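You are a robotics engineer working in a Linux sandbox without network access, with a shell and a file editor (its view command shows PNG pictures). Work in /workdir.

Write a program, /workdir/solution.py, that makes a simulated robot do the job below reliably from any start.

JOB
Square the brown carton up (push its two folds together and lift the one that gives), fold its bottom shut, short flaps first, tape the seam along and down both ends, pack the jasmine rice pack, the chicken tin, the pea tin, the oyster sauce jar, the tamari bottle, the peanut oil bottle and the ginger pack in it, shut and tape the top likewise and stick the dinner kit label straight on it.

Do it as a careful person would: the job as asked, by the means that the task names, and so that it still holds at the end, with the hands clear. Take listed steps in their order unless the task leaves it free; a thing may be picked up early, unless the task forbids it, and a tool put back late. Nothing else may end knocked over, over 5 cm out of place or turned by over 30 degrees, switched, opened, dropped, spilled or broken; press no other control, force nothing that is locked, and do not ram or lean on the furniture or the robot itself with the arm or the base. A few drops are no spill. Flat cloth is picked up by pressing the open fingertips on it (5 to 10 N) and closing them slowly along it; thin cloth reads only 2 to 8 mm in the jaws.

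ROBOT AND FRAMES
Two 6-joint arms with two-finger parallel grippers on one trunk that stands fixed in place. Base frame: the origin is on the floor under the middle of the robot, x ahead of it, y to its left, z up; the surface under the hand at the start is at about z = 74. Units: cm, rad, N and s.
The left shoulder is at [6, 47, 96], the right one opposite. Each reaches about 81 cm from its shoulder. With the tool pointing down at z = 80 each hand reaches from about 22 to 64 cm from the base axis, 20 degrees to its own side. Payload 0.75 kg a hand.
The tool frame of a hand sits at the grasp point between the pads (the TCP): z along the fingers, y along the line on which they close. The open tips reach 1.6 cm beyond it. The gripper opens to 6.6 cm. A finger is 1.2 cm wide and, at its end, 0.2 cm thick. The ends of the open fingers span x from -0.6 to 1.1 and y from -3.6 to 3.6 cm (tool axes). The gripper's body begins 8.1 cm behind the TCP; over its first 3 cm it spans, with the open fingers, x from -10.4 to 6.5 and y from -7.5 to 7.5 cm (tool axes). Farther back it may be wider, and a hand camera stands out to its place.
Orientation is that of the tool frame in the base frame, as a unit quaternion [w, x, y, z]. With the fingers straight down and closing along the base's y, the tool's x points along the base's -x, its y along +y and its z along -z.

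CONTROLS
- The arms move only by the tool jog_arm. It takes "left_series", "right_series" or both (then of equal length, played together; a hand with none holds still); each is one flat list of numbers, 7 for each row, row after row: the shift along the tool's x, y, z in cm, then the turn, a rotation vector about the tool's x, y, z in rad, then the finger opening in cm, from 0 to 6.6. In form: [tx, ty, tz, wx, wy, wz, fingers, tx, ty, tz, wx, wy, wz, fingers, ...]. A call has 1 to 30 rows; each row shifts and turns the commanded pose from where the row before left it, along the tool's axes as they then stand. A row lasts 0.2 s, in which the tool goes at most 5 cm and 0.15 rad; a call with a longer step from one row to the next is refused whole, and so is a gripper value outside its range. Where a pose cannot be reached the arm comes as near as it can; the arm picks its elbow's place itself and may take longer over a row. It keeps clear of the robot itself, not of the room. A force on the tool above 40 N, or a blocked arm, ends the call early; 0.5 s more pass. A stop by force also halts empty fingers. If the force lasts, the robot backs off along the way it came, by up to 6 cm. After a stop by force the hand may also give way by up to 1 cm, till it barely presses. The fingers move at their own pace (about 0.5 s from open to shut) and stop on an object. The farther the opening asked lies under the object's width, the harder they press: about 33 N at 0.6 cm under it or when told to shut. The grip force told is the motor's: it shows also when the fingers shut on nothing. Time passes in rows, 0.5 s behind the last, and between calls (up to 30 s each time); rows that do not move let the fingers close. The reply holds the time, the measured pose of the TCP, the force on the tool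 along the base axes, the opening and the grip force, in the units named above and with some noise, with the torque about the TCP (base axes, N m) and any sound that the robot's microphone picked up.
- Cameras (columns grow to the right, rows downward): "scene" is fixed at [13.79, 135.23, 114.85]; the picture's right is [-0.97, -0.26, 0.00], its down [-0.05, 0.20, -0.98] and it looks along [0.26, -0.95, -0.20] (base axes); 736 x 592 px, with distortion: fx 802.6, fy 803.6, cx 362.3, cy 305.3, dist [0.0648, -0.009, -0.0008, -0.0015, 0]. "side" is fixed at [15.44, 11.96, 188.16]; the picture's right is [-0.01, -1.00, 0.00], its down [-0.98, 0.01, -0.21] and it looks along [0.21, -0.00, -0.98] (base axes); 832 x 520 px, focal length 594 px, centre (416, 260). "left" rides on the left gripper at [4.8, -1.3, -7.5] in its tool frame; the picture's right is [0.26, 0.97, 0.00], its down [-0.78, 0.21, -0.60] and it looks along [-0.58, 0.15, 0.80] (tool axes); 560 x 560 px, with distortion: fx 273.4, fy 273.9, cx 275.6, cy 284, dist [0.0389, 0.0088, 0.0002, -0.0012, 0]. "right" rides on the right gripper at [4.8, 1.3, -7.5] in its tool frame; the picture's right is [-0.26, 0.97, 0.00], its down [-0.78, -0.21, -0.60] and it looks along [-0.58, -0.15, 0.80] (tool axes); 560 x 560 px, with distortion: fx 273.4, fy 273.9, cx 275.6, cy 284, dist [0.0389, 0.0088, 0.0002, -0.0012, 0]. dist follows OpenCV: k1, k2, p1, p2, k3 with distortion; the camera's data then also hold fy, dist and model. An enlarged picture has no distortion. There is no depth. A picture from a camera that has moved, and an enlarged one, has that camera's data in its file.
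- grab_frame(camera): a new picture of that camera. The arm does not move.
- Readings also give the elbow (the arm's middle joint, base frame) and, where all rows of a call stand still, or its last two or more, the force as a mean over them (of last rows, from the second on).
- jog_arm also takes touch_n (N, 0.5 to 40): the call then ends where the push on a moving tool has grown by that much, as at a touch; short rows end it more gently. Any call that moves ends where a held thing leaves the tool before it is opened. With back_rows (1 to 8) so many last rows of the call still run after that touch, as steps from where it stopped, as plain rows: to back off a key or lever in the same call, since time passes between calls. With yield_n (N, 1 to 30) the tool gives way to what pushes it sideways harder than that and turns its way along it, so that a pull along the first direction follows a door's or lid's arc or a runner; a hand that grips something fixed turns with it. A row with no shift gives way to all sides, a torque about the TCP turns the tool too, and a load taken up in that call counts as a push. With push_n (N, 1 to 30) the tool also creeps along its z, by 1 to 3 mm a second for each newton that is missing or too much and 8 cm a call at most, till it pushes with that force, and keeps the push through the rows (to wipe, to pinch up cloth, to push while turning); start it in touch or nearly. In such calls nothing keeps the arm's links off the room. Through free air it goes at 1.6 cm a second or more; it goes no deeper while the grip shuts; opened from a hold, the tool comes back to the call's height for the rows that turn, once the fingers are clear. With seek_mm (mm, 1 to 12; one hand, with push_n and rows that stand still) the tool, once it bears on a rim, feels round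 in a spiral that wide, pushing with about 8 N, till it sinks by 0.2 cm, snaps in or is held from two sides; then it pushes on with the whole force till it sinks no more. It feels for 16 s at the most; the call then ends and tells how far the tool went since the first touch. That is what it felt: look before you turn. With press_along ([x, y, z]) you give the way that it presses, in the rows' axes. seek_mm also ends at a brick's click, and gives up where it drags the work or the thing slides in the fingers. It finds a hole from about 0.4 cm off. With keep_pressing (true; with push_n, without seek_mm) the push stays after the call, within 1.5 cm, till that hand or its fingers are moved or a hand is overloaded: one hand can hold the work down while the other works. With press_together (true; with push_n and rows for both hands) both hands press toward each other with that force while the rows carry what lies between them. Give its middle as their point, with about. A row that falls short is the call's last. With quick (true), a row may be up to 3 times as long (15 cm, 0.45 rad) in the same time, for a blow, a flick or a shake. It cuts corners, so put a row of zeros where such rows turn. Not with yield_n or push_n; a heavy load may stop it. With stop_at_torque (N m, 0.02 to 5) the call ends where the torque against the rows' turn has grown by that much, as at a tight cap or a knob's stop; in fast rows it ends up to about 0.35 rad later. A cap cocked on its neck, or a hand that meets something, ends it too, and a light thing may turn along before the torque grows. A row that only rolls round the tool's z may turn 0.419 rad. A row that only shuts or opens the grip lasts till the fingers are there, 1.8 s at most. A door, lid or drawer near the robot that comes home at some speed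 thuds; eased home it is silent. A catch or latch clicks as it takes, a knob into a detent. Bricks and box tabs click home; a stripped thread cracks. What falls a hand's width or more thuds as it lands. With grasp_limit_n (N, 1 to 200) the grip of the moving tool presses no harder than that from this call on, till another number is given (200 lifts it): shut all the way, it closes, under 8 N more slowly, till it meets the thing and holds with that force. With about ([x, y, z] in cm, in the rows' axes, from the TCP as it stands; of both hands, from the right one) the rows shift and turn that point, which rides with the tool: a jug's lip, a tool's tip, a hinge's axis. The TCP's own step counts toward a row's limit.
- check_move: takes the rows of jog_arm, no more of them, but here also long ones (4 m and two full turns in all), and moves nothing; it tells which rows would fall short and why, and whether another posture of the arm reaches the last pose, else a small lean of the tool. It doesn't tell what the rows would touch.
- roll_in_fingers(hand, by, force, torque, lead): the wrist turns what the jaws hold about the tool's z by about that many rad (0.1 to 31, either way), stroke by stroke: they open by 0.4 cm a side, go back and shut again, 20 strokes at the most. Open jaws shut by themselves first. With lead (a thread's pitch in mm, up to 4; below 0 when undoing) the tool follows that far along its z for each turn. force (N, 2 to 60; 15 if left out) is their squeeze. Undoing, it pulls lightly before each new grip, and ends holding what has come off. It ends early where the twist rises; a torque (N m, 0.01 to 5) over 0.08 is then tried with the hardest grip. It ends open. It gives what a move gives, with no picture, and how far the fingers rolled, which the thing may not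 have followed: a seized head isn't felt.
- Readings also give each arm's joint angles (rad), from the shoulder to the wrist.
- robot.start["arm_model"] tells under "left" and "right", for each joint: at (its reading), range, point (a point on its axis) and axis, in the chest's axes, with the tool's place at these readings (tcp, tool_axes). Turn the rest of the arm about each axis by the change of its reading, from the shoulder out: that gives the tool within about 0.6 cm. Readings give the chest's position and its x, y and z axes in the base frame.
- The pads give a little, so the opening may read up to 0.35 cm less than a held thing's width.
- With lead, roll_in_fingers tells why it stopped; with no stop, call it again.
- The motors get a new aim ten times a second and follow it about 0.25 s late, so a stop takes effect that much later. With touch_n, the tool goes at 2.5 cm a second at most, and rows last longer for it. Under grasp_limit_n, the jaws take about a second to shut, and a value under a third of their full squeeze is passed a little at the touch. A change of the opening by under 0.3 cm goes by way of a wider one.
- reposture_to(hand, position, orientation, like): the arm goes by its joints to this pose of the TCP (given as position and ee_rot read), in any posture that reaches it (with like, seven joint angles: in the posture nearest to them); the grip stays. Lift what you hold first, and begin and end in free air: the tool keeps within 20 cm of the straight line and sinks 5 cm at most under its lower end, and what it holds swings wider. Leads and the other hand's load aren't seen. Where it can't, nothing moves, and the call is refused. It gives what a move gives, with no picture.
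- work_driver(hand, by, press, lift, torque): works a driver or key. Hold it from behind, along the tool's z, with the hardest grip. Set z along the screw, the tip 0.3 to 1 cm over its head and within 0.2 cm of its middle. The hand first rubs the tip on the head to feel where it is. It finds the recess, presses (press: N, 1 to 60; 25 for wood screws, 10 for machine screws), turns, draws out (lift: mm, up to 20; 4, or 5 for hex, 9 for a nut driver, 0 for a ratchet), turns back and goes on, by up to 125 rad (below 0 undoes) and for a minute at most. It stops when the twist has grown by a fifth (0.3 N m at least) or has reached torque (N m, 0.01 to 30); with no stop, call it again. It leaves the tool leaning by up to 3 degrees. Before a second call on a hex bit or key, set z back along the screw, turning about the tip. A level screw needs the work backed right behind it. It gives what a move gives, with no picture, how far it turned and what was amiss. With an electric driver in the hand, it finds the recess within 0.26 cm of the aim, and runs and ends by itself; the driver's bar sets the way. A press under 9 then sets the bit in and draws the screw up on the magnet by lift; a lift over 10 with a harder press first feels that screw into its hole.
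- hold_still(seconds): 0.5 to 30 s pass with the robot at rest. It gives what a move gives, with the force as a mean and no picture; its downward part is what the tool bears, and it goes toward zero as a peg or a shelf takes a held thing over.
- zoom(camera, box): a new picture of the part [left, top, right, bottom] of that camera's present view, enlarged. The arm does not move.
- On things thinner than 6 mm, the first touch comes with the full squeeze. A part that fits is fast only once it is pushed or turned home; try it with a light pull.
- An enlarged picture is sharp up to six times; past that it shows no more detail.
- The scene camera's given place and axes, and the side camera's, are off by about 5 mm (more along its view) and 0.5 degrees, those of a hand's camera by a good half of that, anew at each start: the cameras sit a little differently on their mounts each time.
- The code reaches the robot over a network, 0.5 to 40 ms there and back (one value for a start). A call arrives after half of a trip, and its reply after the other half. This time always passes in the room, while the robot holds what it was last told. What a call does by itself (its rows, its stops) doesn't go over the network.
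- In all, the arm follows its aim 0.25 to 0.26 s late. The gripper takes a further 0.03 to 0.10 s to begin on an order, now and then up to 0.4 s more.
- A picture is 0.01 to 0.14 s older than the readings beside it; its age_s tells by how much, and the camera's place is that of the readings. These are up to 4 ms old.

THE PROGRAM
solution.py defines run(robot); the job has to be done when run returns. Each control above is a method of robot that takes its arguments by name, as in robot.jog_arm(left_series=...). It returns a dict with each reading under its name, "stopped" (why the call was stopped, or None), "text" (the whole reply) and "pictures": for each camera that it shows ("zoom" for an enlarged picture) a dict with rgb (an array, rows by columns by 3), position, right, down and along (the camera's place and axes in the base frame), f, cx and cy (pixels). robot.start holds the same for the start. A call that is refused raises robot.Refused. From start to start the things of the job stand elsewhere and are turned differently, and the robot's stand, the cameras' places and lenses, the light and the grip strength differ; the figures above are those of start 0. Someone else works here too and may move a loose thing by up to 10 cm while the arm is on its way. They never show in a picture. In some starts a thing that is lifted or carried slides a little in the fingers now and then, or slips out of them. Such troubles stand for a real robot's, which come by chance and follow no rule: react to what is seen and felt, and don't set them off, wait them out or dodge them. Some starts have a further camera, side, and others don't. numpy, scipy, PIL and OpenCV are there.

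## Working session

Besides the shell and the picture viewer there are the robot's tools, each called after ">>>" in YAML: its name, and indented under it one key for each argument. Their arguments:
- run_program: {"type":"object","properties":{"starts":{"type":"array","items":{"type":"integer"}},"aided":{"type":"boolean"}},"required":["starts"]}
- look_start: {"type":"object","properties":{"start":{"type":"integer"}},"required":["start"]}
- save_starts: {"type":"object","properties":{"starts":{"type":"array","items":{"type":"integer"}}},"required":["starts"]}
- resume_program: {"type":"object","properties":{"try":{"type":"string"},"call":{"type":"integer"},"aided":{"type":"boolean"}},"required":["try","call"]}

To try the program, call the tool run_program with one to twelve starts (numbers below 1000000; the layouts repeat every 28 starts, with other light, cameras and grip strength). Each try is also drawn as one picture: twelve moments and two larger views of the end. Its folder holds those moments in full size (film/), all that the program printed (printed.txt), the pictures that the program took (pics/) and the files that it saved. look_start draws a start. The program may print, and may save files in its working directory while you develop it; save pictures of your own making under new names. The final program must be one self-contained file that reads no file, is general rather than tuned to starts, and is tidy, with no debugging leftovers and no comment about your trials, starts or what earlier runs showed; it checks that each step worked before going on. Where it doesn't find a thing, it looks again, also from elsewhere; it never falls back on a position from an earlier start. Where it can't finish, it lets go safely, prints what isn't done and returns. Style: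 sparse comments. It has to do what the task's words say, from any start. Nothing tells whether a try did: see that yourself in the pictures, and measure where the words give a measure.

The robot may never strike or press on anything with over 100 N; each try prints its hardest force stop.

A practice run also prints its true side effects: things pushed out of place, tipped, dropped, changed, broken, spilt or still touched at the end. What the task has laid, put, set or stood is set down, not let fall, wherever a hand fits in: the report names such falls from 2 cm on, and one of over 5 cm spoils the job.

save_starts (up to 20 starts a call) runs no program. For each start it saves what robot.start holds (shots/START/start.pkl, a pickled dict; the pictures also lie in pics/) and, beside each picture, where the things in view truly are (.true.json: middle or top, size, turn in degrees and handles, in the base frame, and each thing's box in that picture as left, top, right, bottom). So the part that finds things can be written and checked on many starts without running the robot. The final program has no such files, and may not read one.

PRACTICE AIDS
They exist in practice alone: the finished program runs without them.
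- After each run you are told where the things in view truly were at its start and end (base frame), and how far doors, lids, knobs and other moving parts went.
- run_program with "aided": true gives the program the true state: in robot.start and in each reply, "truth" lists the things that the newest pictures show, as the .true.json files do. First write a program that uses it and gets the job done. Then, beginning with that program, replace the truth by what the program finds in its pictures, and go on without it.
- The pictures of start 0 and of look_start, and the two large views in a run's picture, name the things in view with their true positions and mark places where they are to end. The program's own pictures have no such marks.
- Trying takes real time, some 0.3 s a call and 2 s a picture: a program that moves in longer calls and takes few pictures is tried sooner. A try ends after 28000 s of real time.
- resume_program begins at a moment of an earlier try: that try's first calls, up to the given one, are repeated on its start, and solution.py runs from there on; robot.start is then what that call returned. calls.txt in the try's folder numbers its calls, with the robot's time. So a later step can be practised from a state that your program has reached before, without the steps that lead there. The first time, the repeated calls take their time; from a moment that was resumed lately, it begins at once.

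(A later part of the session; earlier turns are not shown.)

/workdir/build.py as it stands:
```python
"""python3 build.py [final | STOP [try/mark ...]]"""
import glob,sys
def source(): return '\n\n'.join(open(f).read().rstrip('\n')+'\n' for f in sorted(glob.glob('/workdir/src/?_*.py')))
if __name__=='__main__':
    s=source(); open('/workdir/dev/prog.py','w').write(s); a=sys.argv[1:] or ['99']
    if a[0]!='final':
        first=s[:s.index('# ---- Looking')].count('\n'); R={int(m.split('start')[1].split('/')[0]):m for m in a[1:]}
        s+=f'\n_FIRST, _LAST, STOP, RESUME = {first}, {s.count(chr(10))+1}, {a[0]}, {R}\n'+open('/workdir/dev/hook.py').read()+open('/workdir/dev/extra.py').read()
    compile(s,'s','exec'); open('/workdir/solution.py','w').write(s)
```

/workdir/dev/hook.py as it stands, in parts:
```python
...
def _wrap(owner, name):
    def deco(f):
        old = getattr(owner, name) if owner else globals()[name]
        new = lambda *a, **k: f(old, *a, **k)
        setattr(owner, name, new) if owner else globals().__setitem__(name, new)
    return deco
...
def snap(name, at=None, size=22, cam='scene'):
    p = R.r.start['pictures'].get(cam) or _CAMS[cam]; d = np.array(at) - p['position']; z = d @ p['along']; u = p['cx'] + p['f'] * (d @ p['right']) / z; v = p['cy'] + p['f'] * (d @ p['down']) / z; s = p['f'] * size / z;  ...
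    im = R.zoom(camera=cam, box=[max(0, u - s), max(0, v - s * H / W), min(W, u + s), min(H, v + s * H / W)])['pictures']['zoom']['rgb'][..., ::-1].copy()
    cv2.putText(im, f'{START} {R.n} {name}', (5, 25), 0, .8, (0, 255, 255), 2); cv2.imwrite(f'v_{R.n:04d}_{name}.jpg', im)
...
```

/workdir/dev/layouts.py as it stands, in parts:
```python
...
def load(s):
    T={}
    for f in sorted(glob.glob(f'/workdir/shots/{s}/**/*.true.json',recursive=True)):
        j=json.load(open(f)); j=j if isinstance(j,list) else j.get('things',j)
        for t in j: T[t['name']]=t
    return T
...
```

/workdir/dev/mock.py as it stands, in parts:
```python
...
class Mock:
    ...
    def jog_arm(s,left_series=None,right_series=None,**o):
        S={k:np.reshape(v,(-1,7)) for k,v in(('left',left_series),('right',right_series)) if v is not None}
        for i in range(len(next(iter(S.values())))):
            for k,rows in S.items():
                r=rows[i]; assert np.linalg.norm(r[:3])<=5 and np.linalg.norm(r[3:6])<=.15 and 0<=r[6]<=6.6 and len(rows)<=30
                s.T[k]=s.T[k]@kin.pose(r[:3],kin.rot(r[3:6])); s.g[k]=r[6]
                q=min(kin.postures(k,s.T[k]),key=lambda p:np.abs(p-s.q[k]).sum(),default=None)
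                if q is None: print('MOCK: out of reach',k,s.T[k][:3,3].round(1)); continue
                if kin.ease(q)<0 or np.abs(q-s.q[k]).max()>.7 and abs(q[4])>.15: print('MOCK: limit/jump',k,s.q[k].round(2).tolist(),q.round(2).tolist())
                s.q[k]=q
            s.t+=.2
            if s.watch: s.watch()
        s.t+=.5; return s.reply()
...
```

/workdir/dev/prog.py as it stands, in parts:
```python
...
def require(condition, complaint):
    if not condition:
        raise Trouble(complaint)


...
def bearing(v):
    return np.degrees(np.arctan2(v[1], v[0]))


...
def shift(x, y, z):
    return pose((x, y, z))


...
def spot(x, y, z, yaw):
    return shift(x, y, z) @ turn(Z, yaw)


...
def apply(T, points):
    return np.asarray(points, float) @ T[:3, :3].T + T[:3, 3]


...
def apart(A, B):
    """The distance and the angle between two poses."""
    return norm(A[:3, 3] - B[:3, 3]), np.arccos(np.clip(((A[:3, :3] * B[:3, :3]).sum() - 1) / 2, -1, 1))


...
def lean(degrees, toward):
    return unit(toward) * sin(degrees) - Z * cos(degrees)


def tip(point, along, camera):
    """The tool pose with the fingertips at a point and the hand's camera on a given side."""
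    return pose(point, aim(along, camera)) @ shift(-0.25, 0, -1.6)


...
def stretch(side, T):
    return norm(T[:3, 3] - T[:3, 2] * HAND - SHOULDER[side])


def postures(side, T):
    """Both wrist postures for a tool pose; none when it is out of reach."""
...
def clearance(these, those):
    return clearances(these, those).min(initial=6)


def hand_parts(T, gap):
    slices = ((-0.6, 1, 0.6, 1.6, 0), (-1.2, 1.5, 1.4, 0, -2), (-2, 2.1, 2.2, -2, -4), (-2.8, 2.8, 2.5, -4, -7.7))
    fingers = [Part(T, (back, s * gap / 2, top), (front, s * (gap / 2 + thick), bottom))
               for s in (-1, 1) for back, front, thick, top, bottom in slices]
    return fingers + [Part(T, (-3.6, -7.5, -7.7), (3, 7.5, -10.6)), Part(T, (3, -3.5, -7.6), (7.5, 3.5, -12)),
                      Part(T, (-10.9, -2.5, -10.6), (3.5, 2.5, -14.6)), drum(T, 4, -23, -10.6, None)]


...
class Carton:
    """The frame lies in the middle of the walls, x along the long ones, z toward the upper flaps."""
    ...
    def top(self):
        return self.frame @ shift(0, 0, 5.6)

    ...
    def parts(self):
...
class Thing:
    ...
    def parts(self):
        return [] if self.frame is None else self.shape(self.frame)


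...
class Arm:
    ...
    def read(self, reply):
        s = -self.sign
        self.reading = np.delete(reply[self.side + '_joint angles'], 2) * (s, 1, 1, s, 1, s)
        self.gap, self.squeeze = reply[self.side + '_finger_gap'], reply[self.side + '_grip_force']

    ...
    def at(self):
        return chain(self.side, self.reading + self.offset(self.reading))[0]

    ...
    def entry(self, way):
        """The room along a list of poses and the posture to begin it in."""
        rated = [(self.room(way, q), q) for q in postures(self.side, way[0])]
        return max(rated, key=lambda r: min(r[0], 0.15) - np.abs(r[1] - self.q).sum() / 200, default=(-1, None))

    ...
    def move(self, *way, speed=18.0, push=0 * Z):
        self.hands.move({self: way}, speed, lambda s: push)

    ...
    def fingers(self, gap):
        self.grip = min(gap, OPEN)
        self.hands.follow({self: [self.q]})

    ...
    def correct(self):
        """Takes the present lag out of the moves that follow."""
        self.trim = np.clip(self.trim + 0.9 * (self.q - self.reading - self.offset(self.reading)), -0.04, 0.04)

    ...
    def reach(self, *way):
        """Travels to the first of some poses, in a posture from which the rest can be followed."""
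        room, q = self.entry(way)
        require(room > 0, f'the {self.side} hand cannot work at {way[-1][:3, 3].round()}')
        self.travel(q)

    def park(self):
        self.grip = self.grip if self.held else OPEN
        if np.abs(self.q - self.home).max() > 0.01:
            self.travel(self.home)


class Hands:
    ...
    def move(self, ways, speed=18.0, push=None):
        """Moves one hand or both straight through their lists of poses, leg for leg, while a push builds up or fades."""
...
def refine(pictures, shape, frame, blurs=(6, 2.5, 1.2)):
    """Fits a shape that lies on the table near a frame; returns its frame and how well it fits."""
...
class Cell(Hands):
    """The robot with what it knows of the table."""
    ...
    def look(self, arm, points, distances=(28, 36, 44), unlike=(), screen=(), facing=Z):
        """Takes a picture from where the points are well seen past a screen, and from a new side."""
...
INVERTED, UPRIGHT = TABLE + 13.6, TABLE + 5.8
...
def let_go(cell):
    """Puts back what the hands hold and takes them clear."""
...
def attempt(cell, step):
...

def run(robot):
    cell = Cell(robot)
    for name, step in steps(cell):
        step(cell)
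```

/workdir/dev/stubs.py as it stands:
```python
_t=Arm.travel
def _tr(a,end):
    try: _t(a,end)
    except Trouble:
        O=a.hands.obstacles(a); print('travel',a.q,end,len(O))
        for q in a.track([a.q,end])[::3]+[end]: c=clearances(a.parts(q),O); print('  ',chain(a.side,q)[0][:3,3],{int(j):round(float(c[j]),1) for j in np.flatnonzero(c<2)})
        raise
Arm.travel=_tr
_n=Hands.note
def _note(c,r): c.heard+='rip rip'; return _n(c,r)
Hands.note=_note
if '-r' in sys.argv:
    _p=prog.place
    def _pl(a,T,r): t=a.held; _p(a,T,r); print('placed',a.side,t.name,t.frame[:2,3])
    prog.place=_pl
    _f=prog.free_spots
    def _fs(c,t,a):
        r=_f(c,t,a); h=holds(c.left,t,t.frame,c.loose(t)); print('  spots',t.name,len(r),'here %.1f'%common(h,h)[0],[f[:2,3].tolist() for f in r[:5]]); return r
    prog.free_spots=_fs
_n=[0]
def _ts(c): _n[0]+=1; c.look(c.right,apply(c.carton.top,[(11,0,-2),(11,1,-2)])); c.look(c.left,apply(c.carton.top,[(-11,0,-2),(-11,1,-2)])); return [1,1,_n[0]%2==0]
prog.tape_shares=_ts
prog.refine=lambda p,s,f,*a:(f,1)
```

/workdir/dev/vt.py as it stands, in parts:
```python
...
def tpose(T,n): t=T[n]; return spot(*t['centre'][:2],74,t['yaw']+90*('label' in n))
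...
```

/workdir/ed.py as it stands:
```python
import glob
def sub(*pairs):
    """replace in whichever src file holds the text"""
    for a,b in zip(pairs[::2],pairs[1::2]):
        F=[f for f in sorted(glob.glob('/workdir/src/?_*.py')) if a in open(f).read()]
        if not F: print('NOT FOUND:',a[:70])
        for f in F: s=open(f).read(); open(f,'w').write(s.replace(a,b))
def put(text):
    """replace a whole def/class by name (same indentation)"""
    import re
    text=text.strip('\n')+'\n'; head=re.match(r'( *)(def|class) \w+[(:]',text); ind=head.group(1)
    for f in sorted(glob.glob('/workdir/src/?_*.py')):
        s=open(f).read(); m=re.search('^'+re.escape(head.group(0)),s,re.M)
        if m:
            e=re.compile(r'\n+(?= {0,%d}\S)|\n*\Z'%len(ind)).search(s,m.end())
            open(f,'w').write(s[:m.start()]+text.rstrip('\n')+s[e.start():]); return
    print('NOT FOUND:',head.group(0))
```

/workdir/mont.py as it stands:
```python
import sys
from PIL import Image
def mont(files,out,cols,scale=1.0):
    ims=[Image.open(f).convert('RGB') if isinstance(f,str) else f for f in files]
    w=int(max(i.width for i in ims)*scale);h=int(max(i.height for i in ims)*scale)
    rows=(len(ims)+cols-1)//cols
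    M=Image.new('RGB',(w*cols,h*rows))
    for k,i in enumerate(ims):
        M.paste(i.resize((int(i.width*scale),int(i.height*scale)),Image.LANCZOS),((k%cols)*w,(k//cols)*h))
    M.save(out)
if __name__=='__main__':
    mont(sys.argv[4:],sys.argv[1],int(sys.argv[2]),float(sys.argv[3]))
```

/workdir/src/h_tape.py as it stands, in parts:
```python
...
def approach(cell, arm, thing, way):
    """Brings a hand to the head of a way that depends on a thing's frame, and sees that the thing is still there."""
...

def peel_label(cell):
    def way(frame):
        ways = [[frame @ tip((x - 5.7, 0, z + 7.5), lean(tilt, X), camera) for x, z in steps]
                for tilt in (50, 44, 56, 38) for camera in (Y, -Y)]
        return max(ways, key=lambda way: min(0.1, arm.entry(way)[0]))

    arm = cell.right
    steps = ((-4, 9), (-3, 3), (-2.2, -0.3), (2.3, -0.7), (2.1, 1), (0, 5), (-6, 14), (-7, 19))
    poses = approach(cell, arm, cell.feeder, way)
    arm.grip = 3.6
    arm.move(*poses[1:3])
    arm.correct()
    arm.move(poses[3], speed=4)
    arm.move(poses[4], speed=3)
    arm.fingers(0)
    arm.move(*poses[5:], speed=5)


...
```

```bash
cd /workdir/dev; sed -i 's/^_n=\[0\]/_k=[0]/; s/_n\[0\]/_k[0]/g' stubs.py
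(timeout 400 python3 dry2.py -v 10 26 > /tmp/d1.txt 2>&1 &  timeout 400 python3 dry2.py 11 12 13 17 18 19 22 23 > /tmp/d2.txt 2>&1; wait); cat /tmp/d1.txt /tmp/d2.txt | cut -c1-900
```

```text
10: 4 52 17 27 21[stand it up plat -2.2 [1368, 506]] 21[square it hh 0.5 [1395, 1390]] 80 206 0 34 31 28 31[pack the chicken tin thing -0.8 [1791, 1220]] 29[pack the pea tin thing -0.2 [1791, 1220]] 20 20 20[pack the peanut oil bottle thing -0.1 [1791, 1220]] 22 50 221[tape the top plat -2.0 [1717, 1690]] 63[stick the label on hh -0.7 [1763, 506]] | 998s 506 calls 63 pics cpu 28
26: 4 63 19 25 21[stand it up plat -2.1 [1368, 506]] 21 80 205 0 34 31 22 23[pack the chicken tin thing -1.2 [1791, 1220]] 32[pack the pea tin thing -0.1 [1791, 1220]] 20 20 23[pack the peanut oil bottle thing -0.2 [1791, 1220]] 21 50 217[tape the top plat -2.0 [1717, 1690]] 62[stick the label on hh -0.8 [1763, 506]] | 994s 504 calls 63 pics cpu 24
11: 4 25 16 27 21 21 80 206 0 34 31 26 20 25 20 19 19 20 50 221 63 | 946s 479 calls 59 pics cpu 19
12: 4 73 17 28 20 21 80 212 0 34 31 28 19 30 22 21 20 19 50 221 63 | 1013s 518 calls 65 pics cpu 19
13: 4 90 21 25 21 21 80 204 0 34 31 28 30 32 22 20 20 19 50 218 63 | 1031s 529 calls 67 pics cpu 22
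17: 4 70 16 28 21 20 80 209 0 34 31 25 28 29 20 20 21 FAIL pack the ginger pack: the ginger pack stands out of reach [('<lambda>', 1791)] | 658s 351 calls 48 pics cpu 48
MOCK: limit/jump right [0.06, 0.12, 2.06, 3.03, -0.07, -1.49] [0.06, 0.09, 2.07, 3.05, -0.1, -1.51]
MOCK: limit/jump right [0.06, 0.09, 2.07, 3.05, -0.1, -1.51] [0.06, 0.06, 2.08, 3.06, -0.12, -1.52]
MOCK: limit/jump right [0.06, 0.06, 2.08, 3.06, -0.12, -1.52] [0.06, 0.03, 2.09, 3.07, -0.14, -1.53]
MOCK: limit/jump right [0.06, 0.03, 2.09, 3.07, -0.14, -1.53] [0.06, 0.01, 2.07, 3.08, -0.17, -1.54]
MOCK: limit/jump right [0.06, 0.01, 2.07, 3.08, -0.17, -1.54] [0.06, -0.01, 2.05, 3.09, -0.2, -1.54]
MOCK: limit/jump right [0.06, -0.01, 2.05, 3.09, -0.2, -1.54] [0.06, -0.03, 2.04, 3.09, -0.24, -1.55]
MOCK: limit/jump right [0.06, -0.03, 2.04, 3.09, -0.24, -1.55] [0.06, -0.05, 2.03, 3.09, -0.27, -1.55]
MOCK: limit/jump right [0.06, -0.05, 2.03, 3.09, -0.27, -1.55] [0.06, -0.07, 2.01, 3.1, -0.3, -1.55]
MOCK: limit/jump right [0.06, -0.07, 2.01, 3.1, -0.3, -1.55] [0.13, -0.01, 1.96, -3.07, -0.3, -1.63]
MOCK: limit/jump right [0.26, 0.06, 1.87, -2.89, -0.16, -1.72] [0.26, 0.06, 1.87, -3.14, -0.05, -1.47]
18: 4 69 19 28 20 20 80 208 0 34 31 22 28 30 22 21 19 21 50 224 66 | 1014s 517 calls 65 pics cpu 19
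19: 4 26 16 28 21 21 80 212 0 34 31 24 26 25 20 19 20 18 50 225 65 | 965s 483 calls 59 pics cpu 17
22: 4 61 24 27 20 20 80 204 0 34 31 26 22 30 26 18 20 18 50 221 65 | 1000s 505 calls 63 pics cpu 18
23: 4 85 18 29 21 21 80 214 0 34 31 26 20 29 20 19 20 19 50 227 64 | 1031s 531 calls 67 pics cpu 18
```

```bash
cd /workdir/dev; grep -n "MOCK" mock.py | cut -c1-250; sed -i "s/print('MOCK: limit\/jump',/print('MOCK: limit\/jump',[(x.name,x.lineno) for x in __import__('traceback').extract_stack()[1:4]],/" mock.py; (timeout 400 python3 dry2.py 18 | head -2 | cut -c1-250 & timeout 400 python3 dry2.py -n2 17; wait); python3 -c "
import layouts
for k,t in layouts.load(17).items():
    if 'flap' not in k and 'wall' not in k: print(k,t['centre'],t['yaw'])"; ls ../data/lay*
```

```text
23:                if q is None: print('MOCK: out of reach',k,s.T[k][:3,3].round(1)); continue
24:                if kin.ease(q)<0 or np.abs(q-s.q[k]).max()>.7 and abs(q[4])>.15: print('MOCK: limit/jump',k,s.q[k].round(2).tolist(),q.round(2).tolist())
17: 4 70 | 74s 63 calls 10 pics cpu 10
MOCK: limit/jump [('label', 1753), ('peel_label', 1740), ('move', 506)] right [0.06, 0.12, 2.06, 3.03, -0.07, -1.49] [0.06, 0.09, 2.07, 3.05, -0.1, -1.51]
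MOCK: limit/jump [('label', 1753), ('peel_label', 1740), ('move', 506)] right [0.06, 0.09, 2.07, 3.05, -0.1, -1.51] [0.06, 0.06, 2.08, 3.06, -0.12, -1.52]
brown carton [46.4, 3.0, 74.2] -92.0
jasmine rice pack [68.6, 30.8, 78.4] -24.0
../data/lay0.pkl
../data/lay1.pkl
../data/lay14.pkl
../data/lay15.pkl
../data/lay16.pkl
../data/lay2.pkl
../data/lay20.pkl
../data/lay21.pkl
../data/lay25.pkl
../data/lay26.pkl
../data/lay3.pkl
../data/lay4.pkl
../data/lay5.pkl
../data/lay6.pkl
../data/lay7.pkl
../data/lay8.pkl
../data/lay9.pklTraceback (most recent call last):
  File "<string>", line 4, in <module>
    if 'flap' not in k and 'wall' not in k: print(k,t['centre'],t['yaw'])
                                                    ~^^^^^^^^^^
KeyError: 'centre'
```

```bash
cd /workdir/dev; cat > t10.py <<'EOF'
from vt import *
import layouts
from mock import Mock
c=Cell(Mock(0)); a=c.right; a.q=a.home
steps = ((-4, 9), (-3, 3), (-2.2, -0.3), (2.3, -0.7), (2.1, 1), (0, 5), (-6, 14), (-7, 19))
for k in range(28):
    try: F=tpose(layouts.load(k),'dinner kit label')
    except Exception: continue
    o=[]
    for tilt in (50,44,56,38):
        best=max([(a.entry(w)[0],w) for w in [[F@tip((x-5.7,0,z+7.5),lean(tilt,X),cam) for x,z in steps] for cam in (Y,-Y)]],key=lambda r:r[0])
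        q4=[(postures('right',T) or [np.zeros(6)])[0][4] for T in best[1]]
        o.append('%5.2f q4 %.2f@%d s%.0f'%(best[0],min(q4),np.argmin(q4),max(stretch('right',T) for T in best[1])))
    print(k,F[:2,3].round(),round(bearing(F[:3,0])),' | '.join(o))
EOF
python3 t10.py
```

```text
0 [ 69. -31.] -20  0.42 q4 0.63@3 s50 |  0.42 q4 0.64@3 s51 |  0.41 q4 0.66@3 s49 |  0.41 q4 0.67@2 s52
1 [ 75. -43.] -24  0.35 q4 0.54@3 s52 |  0.34 q4 0.56@2 s53 |  0.34 q4 0.54@3 s51 |  0.31 q4 0.62@2 s55
2 [ 72. -46.] 0 -1.00 q4 0.02@4 s46 |  0.52 q4 0.03@2 s47 | -1.00 q4 0.02@6 s45 |  0.50 q4 0.20@2 s49
3 [ 71. -30.] -23  0.34 q4 0.73@3 s52 |  0.34 q4 0.74@2 s53 |  0.33 q4 0.74@3 s52 |  0.33 q4 0.77@2 s54
4 [ 67. -26.] 0  0.52 q4 0.35@3 s46 |  0.52 q4 0.35@2 s47 |  0.51 q4 0.42@4 s45 |  0.51 q4 0.40@2 s49
5 [ 76. -34.] -17  0.28 q4 0.55@2 s54 |  0.25 q4 0.60@2 s56 |  0.28 q4 0.55@3 s53 |  0.22 q4 0.66@2 s57
6 [ 73. -30.] 28  0.42 q4 0.26@3 s50 |  0.41 q4 0.29@2 s51 |  0.42 q4 0.29@4 s48 |  0.39 q4 0.38@2 s53
7 [ 68. -42.] -23  0.52 q4 0.51@3 s46 |  0.53 q4 0.49@3 s47 |  0.50 q4 0.57@4 s45 |  0.51 q4 0.53@2 s49
8 [ 75. -33.] -26  0.21 q4 0.77@2 s56 |  0.20 q4 0.79@2 s57 |  0.21 q4 0.76@3 s55 |  0.16 q4 0.85@2 s58
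9 [ 72. -42.] -35  0.36 q4 0.74@3 s52 |  0.36 q4 0.76@3 s53 |  0.34 q4 0.77@3 s51 |  0.35 q4 0.78@2 s54
10 [ 67. -36.] 0  0.60 q4 0.22@5 s42 |  0.61 q4 0.19@3 s44 |  0.59 q4 0.27@6 s41 |  0.60 q4 0.22@2 s45
11 [ 67. -36.] 0  0.60 q4 0.22@5 s42 |  0.61 q4 0.19@3 s44 |  0.59 q4 0.27@6 s41 |  0.60 q4 0.22@2 s45
12 [ 74. -35.] -11  0.38 q4 0.41@3 s51 |  0.37 q4 0.43@2 s52 |  0.38 q4 0.42@3 s50 |  0.34 q4 0.51@2 s54
13 [ 67. -30.] 7  0.58 q4 0.18@5 s43 |  0.58 q4 0.17@2 s45 |  0.56 q4 0.23@6 s42 |  0.57 q4 0.21@2 s46
14 [ 75. -29.] 31  0.35 q4 0.32@2 s52 |  0.33 q4 0.37@2 s54 |  0.35 q4 0.33@3 s51 |  0.30 q4 0.47@2 s55
15 [ 68. -21.] 2  0.45 q4 0.38@3 s49 |  0.45 q4 0.40@2 s50 |  0.44 q4 0.42@4 s48 |  0.42 q4 0.46@2 s52
16 [ 72. -47.] 2 -1.00 q4 0.04@4 s46 |  0.51 q4 0.04@2 s48 | -1.00 q4 0.05@6 s45 |  0.49 q4 0.21@2 s49
17 [ 69. -40.] 3 -1.00 q4 0.07@5 s44 | -1.00 q4 0.07@2 s45 |  0.51 q4 0.09@6 s43 |  0.56 q4 0.17@2 s47
18 [ 67. -43.] 4  0.63 q4 0.02@0 s41 |  0.63 q4 0.00@1 s43 |  0.61 q4 0.05@6 s40 |  0.62 q4 0.10@2 s44
19 [ 74. -37.] 32  0.39 q4 0.46@3 s51 |  0.38 q4 0.48@2 s52 |  0.38 q4 0.48@3 s50 |  0.35 q4 0.54@2 s54
20 [ 62. -31.] 0  0.67 q4 0.34@5 s39 |  0.68 q4 0.28@3 s41 |  0.61 q4 0.44@5 s38 |  0.68 q4 0.29@2 s42
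21 [ 72. -32.] 39  0.40 q4 0.49@3 s50 |  0.40 q4 0.51@2 s52 |  0.40 q4 0.52@3 s49 |  0.37 q4 0.57@2 s53
22 [ 65. -37.] -8  0.63 q4 0.35@4 s41 |  0.64 q4 0.30@3 s42 |  0.61 q4 0.44@5 s40 |  0.64 q4 0.32@2 s44
23 [ 75. -42.] -17  0.39 q4 0.40@3 s51 |  0.38 q4 0.42@2 s52 |  0.38 q4 0.42@3 s50 |  0.36 q4 0.50@2 s54
24 [ 67. -36.] 0  0.60 q4 0.22@5 s42 |  0.61 q4 0.19@3 s44 |  0.59 q4 0.27@6 s41 |  0.60 q4 0.22@2 s45
25 [ 67. -46.] 0 -1.00 q4 0.03@0 s41 | -1.00 q4 0.01@3 s42 | -1.00 q4 0.06@6 s40 |  0.63 q4 0.09@2 s44
26 [ 67. -31.] 0  0.57 q4 0.28@4 s44 |  0.57 q4 0.27@3 s45 |  0.55 q4 0.36@5 s43 |  0.56 q4 0.31@2 s47
27 [ 69. -32.] -15  0.46 q4 0.53@3 s48 |  0.46 q4 0.54@3 s49 |  0.45 q4 0.57@3 s47 |  0.45 q4 0.57@2 s51
```

```bash
cd /workdir; ls runs/055_start26 | head -40; cat runs/055_start26/printed.txt | tail -30 | cut -c1-200
```

```text
calls.txt
done.pkl
film
film.png
laid.pkl
log.txt
over.pkl
pics
printed.txt
rec.pk
solution.py
v_379_in.jpg
v_381_lift.jpg
v_383_shut.jpg
v_385_off.jpg
v_388_over.jpg
v_391_down.jpg
v_394_press.jpg
v_397_open.jpg
v_399_out.jpg
v_402_free.jpg
v_409_end.jpg
v_410_t.jpg
```

```bash
cd /workdir; python3 mont.py v/a.jpg 4 0.5 runs/055_start26/v_*.jpg
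```

```text
(no output)
```

View /workdir/v/a.jpg

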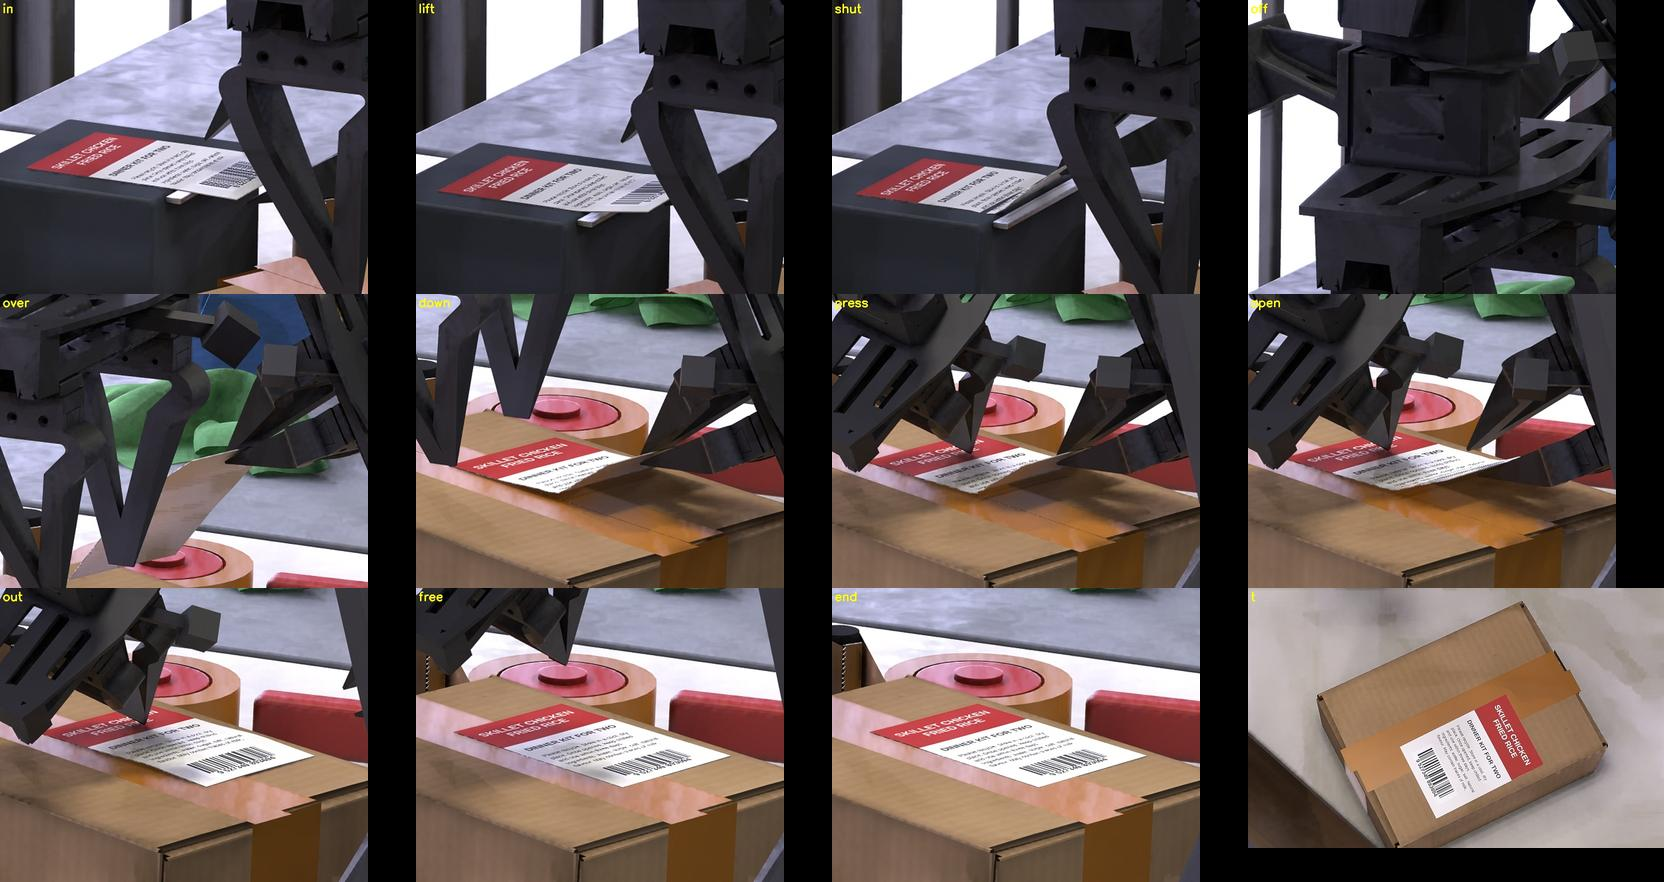

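```bash
cd /workdir; cat > /tmp/e4.py <<'EOF'
import sys; sys.path.insert(0,'/workdir')
from ed import *
s=open('/workdir/src/h_tape.py').read()
s=s[:s.index('def peel_label')]+'''PEELING = ((-9.7, 16.5), (-8.7, 10.5), (-7.9, 7.2), (-3.4, 6.8), (-3.6, 8.5), (-5.7, 12.5), (-11.7, 21.5), (-12.7, 26.5))
LAYING = ((-5, 15), (-2, 8.5), (-1.7, 6.5), (-3.2, 4), (-3.8, 1.5), (-3.9, 0.6), (-3.6, 1), (-8, 1), (-11, 5))


def label_way(frame, steps, tilt, skew, side):
    return [frame @ tip((x, 0, z), lean(tilt, X) + skew * Y, side * Y) for x, z in steps]


def peel_label(cell, middle):
    """Takes the label off its feeder by the free end; returns the way to lay it round a middle."""
    def freedom(grip):
        ways = label_way(cell.feeder.frame, PEELING, 50, *grip), label_way(middle, LAYING, 55, *grip)
        bends = [q[4] for way in ways for T in way for q in postures(arm.side, T)[:1]]
        return min(0.17, *bends, *[arm.entry(way)[0] for way in ways])

    arm = cell.right
    grip = max(itertools.product((0, 0.25, -0.25), (1, -1)), key=freedom)
    way = approach(cell, arm, cell.feeder, lambda frame: label_way(frame, PEELING, 50, *grip))
    arm.grip = 3.6
    arm.move(*way[1:3])
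    arm.correct()
    arm.move(way[3], speed=4)
    arm.move(way[4], speed=3)
    arm.fingers(0)
    arm.move(*way[5:], speed=5)
    return label_way(middle, LAYING, 55, *grip)


def label(cell):
    def pressing(x, z):
        return middle @ tip((x, 0, z), lean(40, 0.7 * X - Y), -X)

    left, right = cell.arms
    middle = cell.carton.top @ shift(0, -4, 0.1)
    left.park()
    way = peel_label(cell, middle)
    right.reach(*way)
    right.move(way[1])
    right.correct()
    right.move(*way[2:5], speed=4)
    left.grip = 0
    left.reach(shift(0, 4, 0) @ pressing(3, 7), pressing(3, -0.8))
    left.move(pressing(3, 3), pressing(3, -0.8), speed=6)
    right.move(way[5], speed=3)
    right.grip = 1.2
    right.move(way[6], speed=2)
    right.move(*way[7:], speed=3)
    right.park()
    left.move(pressing(3, 2), speed=6)
    for x in (0, -2.5, -5, 5):
        left.move(pressing(x, 2), pressing(x, -0.8), speed=6)
        left.move(pressing(x, 2), speed=6)
    picture = cell.look(left, apply(middle, [(x, y, 0) for x in (-7, 7) for y in (-5, 5)]), (24, 30))
    frame, support = max((refine([picture], label_shape, middle @ shift(x, 0, 0), (24, 12, 5, 2)) for x in (-3, 0, 3)), key=lambda r: r[1])
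    left.park()
    require(support > 0.3 and apart(frame, middle)[1] < 0.17, 'the label does not lie straight on the carton')
'''
open('/workdir/src/h_tape.py','w').write(s)
EOF
python3 /tmp/e4.py; cd dev; cat > t10.py <<'EOF'
from vt import *
from mock import Mock
c=Cell(Mock(0)); L,Rr=c.arms
for x0,yaw in((39,-25),(40,-20),(39,-30),(41,-25)):
  middle=Carton(spot(x0,-1,UPRIGHT,yaw)).top@shift(0,-4,.1)
  for tilt,fx,cam in ((40,.5,-X),(40,.7,-X),(40,.3,-X),(45,.3,-X),(45,.5,-X),(45,.4,Y),(40,.4,X)):
    pr=lambda x,z: middle@tip((x,0,z),lean(tilt,fx*X-Y),cam)
    o=[]
    for skew,side in ((0,1),(0,-1),(.25,1),(.25,-1),(-.25,1),(-.25,-1)):
        w=label_way(middle,LAYING,55,skew,side); r=Rr.entry(w)[0]
        o.append('%.2f/%.1f'%(r,clearance(hand_parts(w[5],1.2),hand_parts(pr(3,0),0))))
    print(x0,yaw,tilt,fx,cam,'str %.1f %.1f'%(stretch('left',pr(3,0)),stretch('left',pr(5,2))),'room %.2f'%L.entry([pr(3,3),pr(-5,0),pr(5,0)])[0],'top %.1f'%clearance(hand_parts(pr(-5,0),0)[4:],Carton(spot(x0,-1,UPRIGHT,yaw),90,[90]*4,90).parts()),*o)
EOF
python3 t10.py
```

```text
39 -25 40 0.5 [-1. -0. -0.] str 52.1 54.2 room 0.43 top -0.6 0.13/0.2 0.36/0.1 0.27/0.9 0.52/0.7 -0.24/-0.5 -1.00/-0.7
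39 -25 40 0.7 [-1. -0. -0.] str 50.9 53.0 room 0.47 top -0.6 0.13/-0.7 0.36/-0.8 0.27/-0.1 0.52/-0.2 -0.24/-1.4 -1.00/-1.6
39 -25 40 0.3 [-1. -0. -0.] str 53.8 55.9 room 0.36 top -0.5 0.13/1.4 0.36/1.2 0.27/2.2 0.52/1.9 -0.24/-0.1 -1.00/-0.1
39 -25 45 0.3 [-1. -0. -0.] str 52.8 54.9 room 0.37 top -0.6 0.13/1.4 0.36/1.1 0.27/2.2 0.52/1.9 -0.24/0.5 -1.00/-0.2
39 -25 45 0.5 [-1. -0. -0.] str 50.9 52.9 room 0.45 top -0.6 0.13/-0.0 0.36/-0.2 0.27/0.8 0.52/0.5 -0.24/-0.8 -1.00/-1.0
39 -25 45 0.4 [0. 1. 0.] str 51.6 53.6 room 0.42 top -0.5 0.13/0.7 0.36/0.2 0.27/2.1 0.52/1.6 -0.24/-0.7 -1.00/-0.9
39 -25 40 0.4 [1. 0. 0.] str 52.4 54.5 room 0.41 top -0.2 0.13/-1.8 0.36/-0.2 0.27/-0.4 0.52/2.2 -0.24/-3.2 -1.00/-2.8
40 -20 40 0.5 [-1. -0. -0.] str 52.2 54.2 room 0.43 top -0.6 0.25/0.2 0.43/0.1 0.24/0.9 0.58/0.7 -0.05/-0.5 0.21/-0.7
40 -20 40 0.7 [-1. -0. -0.] str 51.2 53.2 room 0.46 top -0.6 0.25/-0.7 0.43/-0.8 0.24/-0.1 0.58/-0.2 -0.05/-1.4 0.21/-1.6
40 -20 40 0.3 [-1. -0. -0.] str 53.7 55.8 room 0.36 top -0.5 0.25/1.4 0.43/1.2 0.24/2.2 0.58/1.9 -0.05/-0.1 0.21/-0.1
40 -20 45 0.3 [-1. -0. -0.] str 52.7 54.7 room 0.38 top -0.6 0.25/1.4 0.43/1.1 0.24/2.2 0.58/1.9 -0.05/0.5 0.21/-0.2
40 -20 45 0.5 [-1. -0. -0.] str 50.9 52.9 room 0.45 top -0.6 0.25/-0.0 0.43/-0.2 0.24/0.8 0.58/0.5 -0.05/-0.8 0.21/-1.0
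40 -20 45 0.4 [0. 1. 0.] str 51.6 53.6 room 0.43 top -0.5 0.25/0.7 0.43/0.2 0.24/2.1 0.58/1.6 -0.05/-0.7 0.21/-0.9
40 -20 40 0.4 [1. 0. 0.] str 52.5 54.5 room 0.41 top -0.2 0.25/-1.8 0.43/-0.2 0.24/-0.4 0.58/2.2 -0.05/-3.2 0.21/-2.8
39 -30 40 0.5 [-1. -0. -0.] str 52.7 54.8 room 0.40 top -0.6 0.12/0.2 0.26/0.1 0.28/0.9 0.45/0.7 -1.00/-0.5 -1.00/-0.7
39 -30 40 0.7 [-1. -0. -0.] str 51.4 53.5 room 0.45 top -0.6 0.12/-0.7 0.26/-0.8 0.28/-0.1 0.45/-0.2 -1.00/-1.4 -1.00/-1.6
39 -30 40 0.3 [-1. -0. -0.] str 54.5 56.7 room 0.32 top -0.5 0.12/1.4 0.26/1.2 0.28/2.2 0.45/1.9 -1.00/-0.1 -1.00/-0.1
39 -30 45 0.3 [-1. -0. -0.] str 53.6 55.8 room 0.34 top -0.6 0.12/1.4 0.26/1.1 0.28/2.2 0.45/1.9 -1.00/0.5 -1.00/-0.2
39 -30 45 0.5 [-1. -0. -0.] str 51.6 53.7 room 0.42 top -0.6 0.12/-0.0 0.26/-0.2 0.28/0.8 0.45/0.5 -1.00/-0.8 -1.00/-1.0
39 -30 45 0.4 [0. 1. 0.] str 52.3 54.4 room 0.39 top -0.5 0.12/0.7 0.26/0.2 0.28/2.1 0.45/1.6 -1.00/-0.7 -1.00/-0.9
39 -30 40 0.4 [1. 0. 0.] str 53.1 55.2 room 0.38 top -0.2 0.12/-1.8 0.26/-0.2 0.28/-0.4 0.45/2.2 -1.00/-3.2 -1.00/-2.8
41 -25 40 0.5 [-1. -0. -0.] str 53.4 55.5 room 0.37 top -0.6 0.15/0.2 0.35/0.1 0.24/0.9 0.51/0.7 -1.00/-0.5 -1.00/-0.7
41 -25 40 0.7 [-1. -0. -0.] str 52.2 54.3 room 0.42 top -0.6 0.15/-0.7 0.35/-0.8 0.24/-0.1 0.51/-0.2 -1.00/-1.4 -1.00/-1.6
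41 -25 40 0.3 [-1. -0. -0.] str 55.1 57.3 room 0.29 top -0.5 0.15/1.4 0.35/1.2 0.24/2.2 0.51/1.9 -1.00/-0.1 -1.00/-0.1
41 -25 45 0.3 [-1. -0. -0.] str 54.2 56.3 room 0.32 top -0.6 0.15/1.4 0.35/1.1 0.24/2.2 0.51/1.9 -1.00/0.5 -1.00/-0.2
41 -25 45 0.5 [-1. -0. -0.] str 52.2 54.3 room 0.40 top -0.6 0.15/-0.0 0.35/-0.2 0.24/0.8 0.51/0.5 -1.00/-0.8 -1.00/-1.0
41 -25 45 0.4 [0. 1. 0.] str 53.0 55.0 room 0.37 top -0.5 0.15/0.7 0.35/0.2 0.24/2.1 0.51/1.6 -1.00/-0.7 -1.00/-0.9
41 -25 40 0.4 [1. 0. 0.] str 53.8 55.9 room 0.36 top -0.2 0.15/-1.8 0.35/-0.2 0.24/-0.4 0.51/2.2 -1.00/-3.2 -1.00/-2.8
```

```bash
cd /workdir; cat > /tmp/e5.py <<'EOF'
import sys; sys.path.insert(0,'/workdir')
from ed import *
sub("itertools.product((0, 0.25, -0.25), (1, -1))","itertools.product((0, 0.25), (-1, 1))",
"""        return middle @ tip((x, 0, z), lean(40, 0.7 * X - Y), -X)
""","""        return middle @ tip((x, 0, z), lean(40, 0.3 * X - Y), -X)

    def press(x):
        left.move(pressing(x, 2), pressing(x, 0.5), speed=8)
        left.move(pressing(x, 0), speed=2, push=-6 * Z)
""",
"""    left.reach(shift(0, 4, 0) @ pressing(3, 7), pressing(3, -0.8))
    left.move(pressing(3, 3), pressing(3, -0.8), speed=6)
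""","""    left.reach(shift(0, 4, 0) @ pressing(3, 7), pressing(3, 0))
    press(3)
""",
"""        left.move(pressing(x, 2), pressing(x, -0.8), speed=6)
""","""        press(x)
""")
put('''
def run(robot):
    cell = Cell(robot)
    pending = list(steps(cell))
    try:
        while pending:
            attempt(cell, pending[0][1])
            pending.pop(0)
    except (Trouble, robot.Refused) as trouble:
        print(f'Stopped because {trouble}. Not done:', ', '.join(name for name, _ in pending))
        with contextlib.suppress(Trouble, robot.Refused):
            let_go(cell)
''')
EOF
python3 /tmp/e5.py; cat > dev/extra.py <<'EOF'
@_wrap(None, 'peel_label')
def _(old, c, *a, **k):
    r = old(c, *a, **k); c.picture(c.right); snap('peeled', c.right.at[:3, 3] - 8 * Z, 20); return r
EOF
cd dev; (timeout 400 python3 dry2.py -v 18 25 > /tmp/d1.txt 2>&1 &  timeout 400 python3 dry2.py 2 16 27 24 > /tmp/d2.txt 2>&1; wait); cat /tmp/d1.txt /tmp/d2.txt | cut -c1-900; cd ..; python3 build.py
```

```text
18: 4 69 19 28 20[stand it up plat -2.1 [1369, 39]] 20 80 208 0 34 31 22 28[pack the chicken tin thing -1.0 [1802, 1220]] 30[pack the pea tin thing -0.3 [1802, 1220]] 22 21 19[pack the peanut oil bottle thing -0.2 [1802, 1220]] 21 50 224[tape the top plat -2.0 [1717, 1690]] 59 | 1007s 520 calls 65 pics cpu 23
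25: 5 88 17 28 20[stand it up plat -2.0 [1368, 506]] 20 80 212 0 34 31 23 22[pack the chicken tin thing -0.8 [1802, 1220]] 25[pack the pea tin thing -0.4 [1802, 1220]] 19 19 19[pack the peanut oil bottle thing -0.5 [1802, 1220]] 20 50 225[tape the top plat -1.9 [1717, 1690]] 59 | 1015s 523 calls 65 pics cpu 34
2: 4 50 19 28 21 21 80 217 0 35 31 26 20 28 19 18 19 24 50 228 64 | 1002s 500 calls 61 pics cpu 17
16: 5 86 21 28 20 20 80 212 18 34 31 23 27 30 19 19 21 30 50 227 64 | 1063s 560 calls 71 pics cpu 23
27: 4 97 19 27 21 21 80 205 0 34 31 28 30 22 24 19 21 21 50 218 54 | 1024s 544 calls 69 pics cpu 20
24: 4 52 16 27 21 21 80 206 17 37 31 23 22 22 21 18 22 21 50 221 54 | 985s 518 calls 65 pics cpu 24
```

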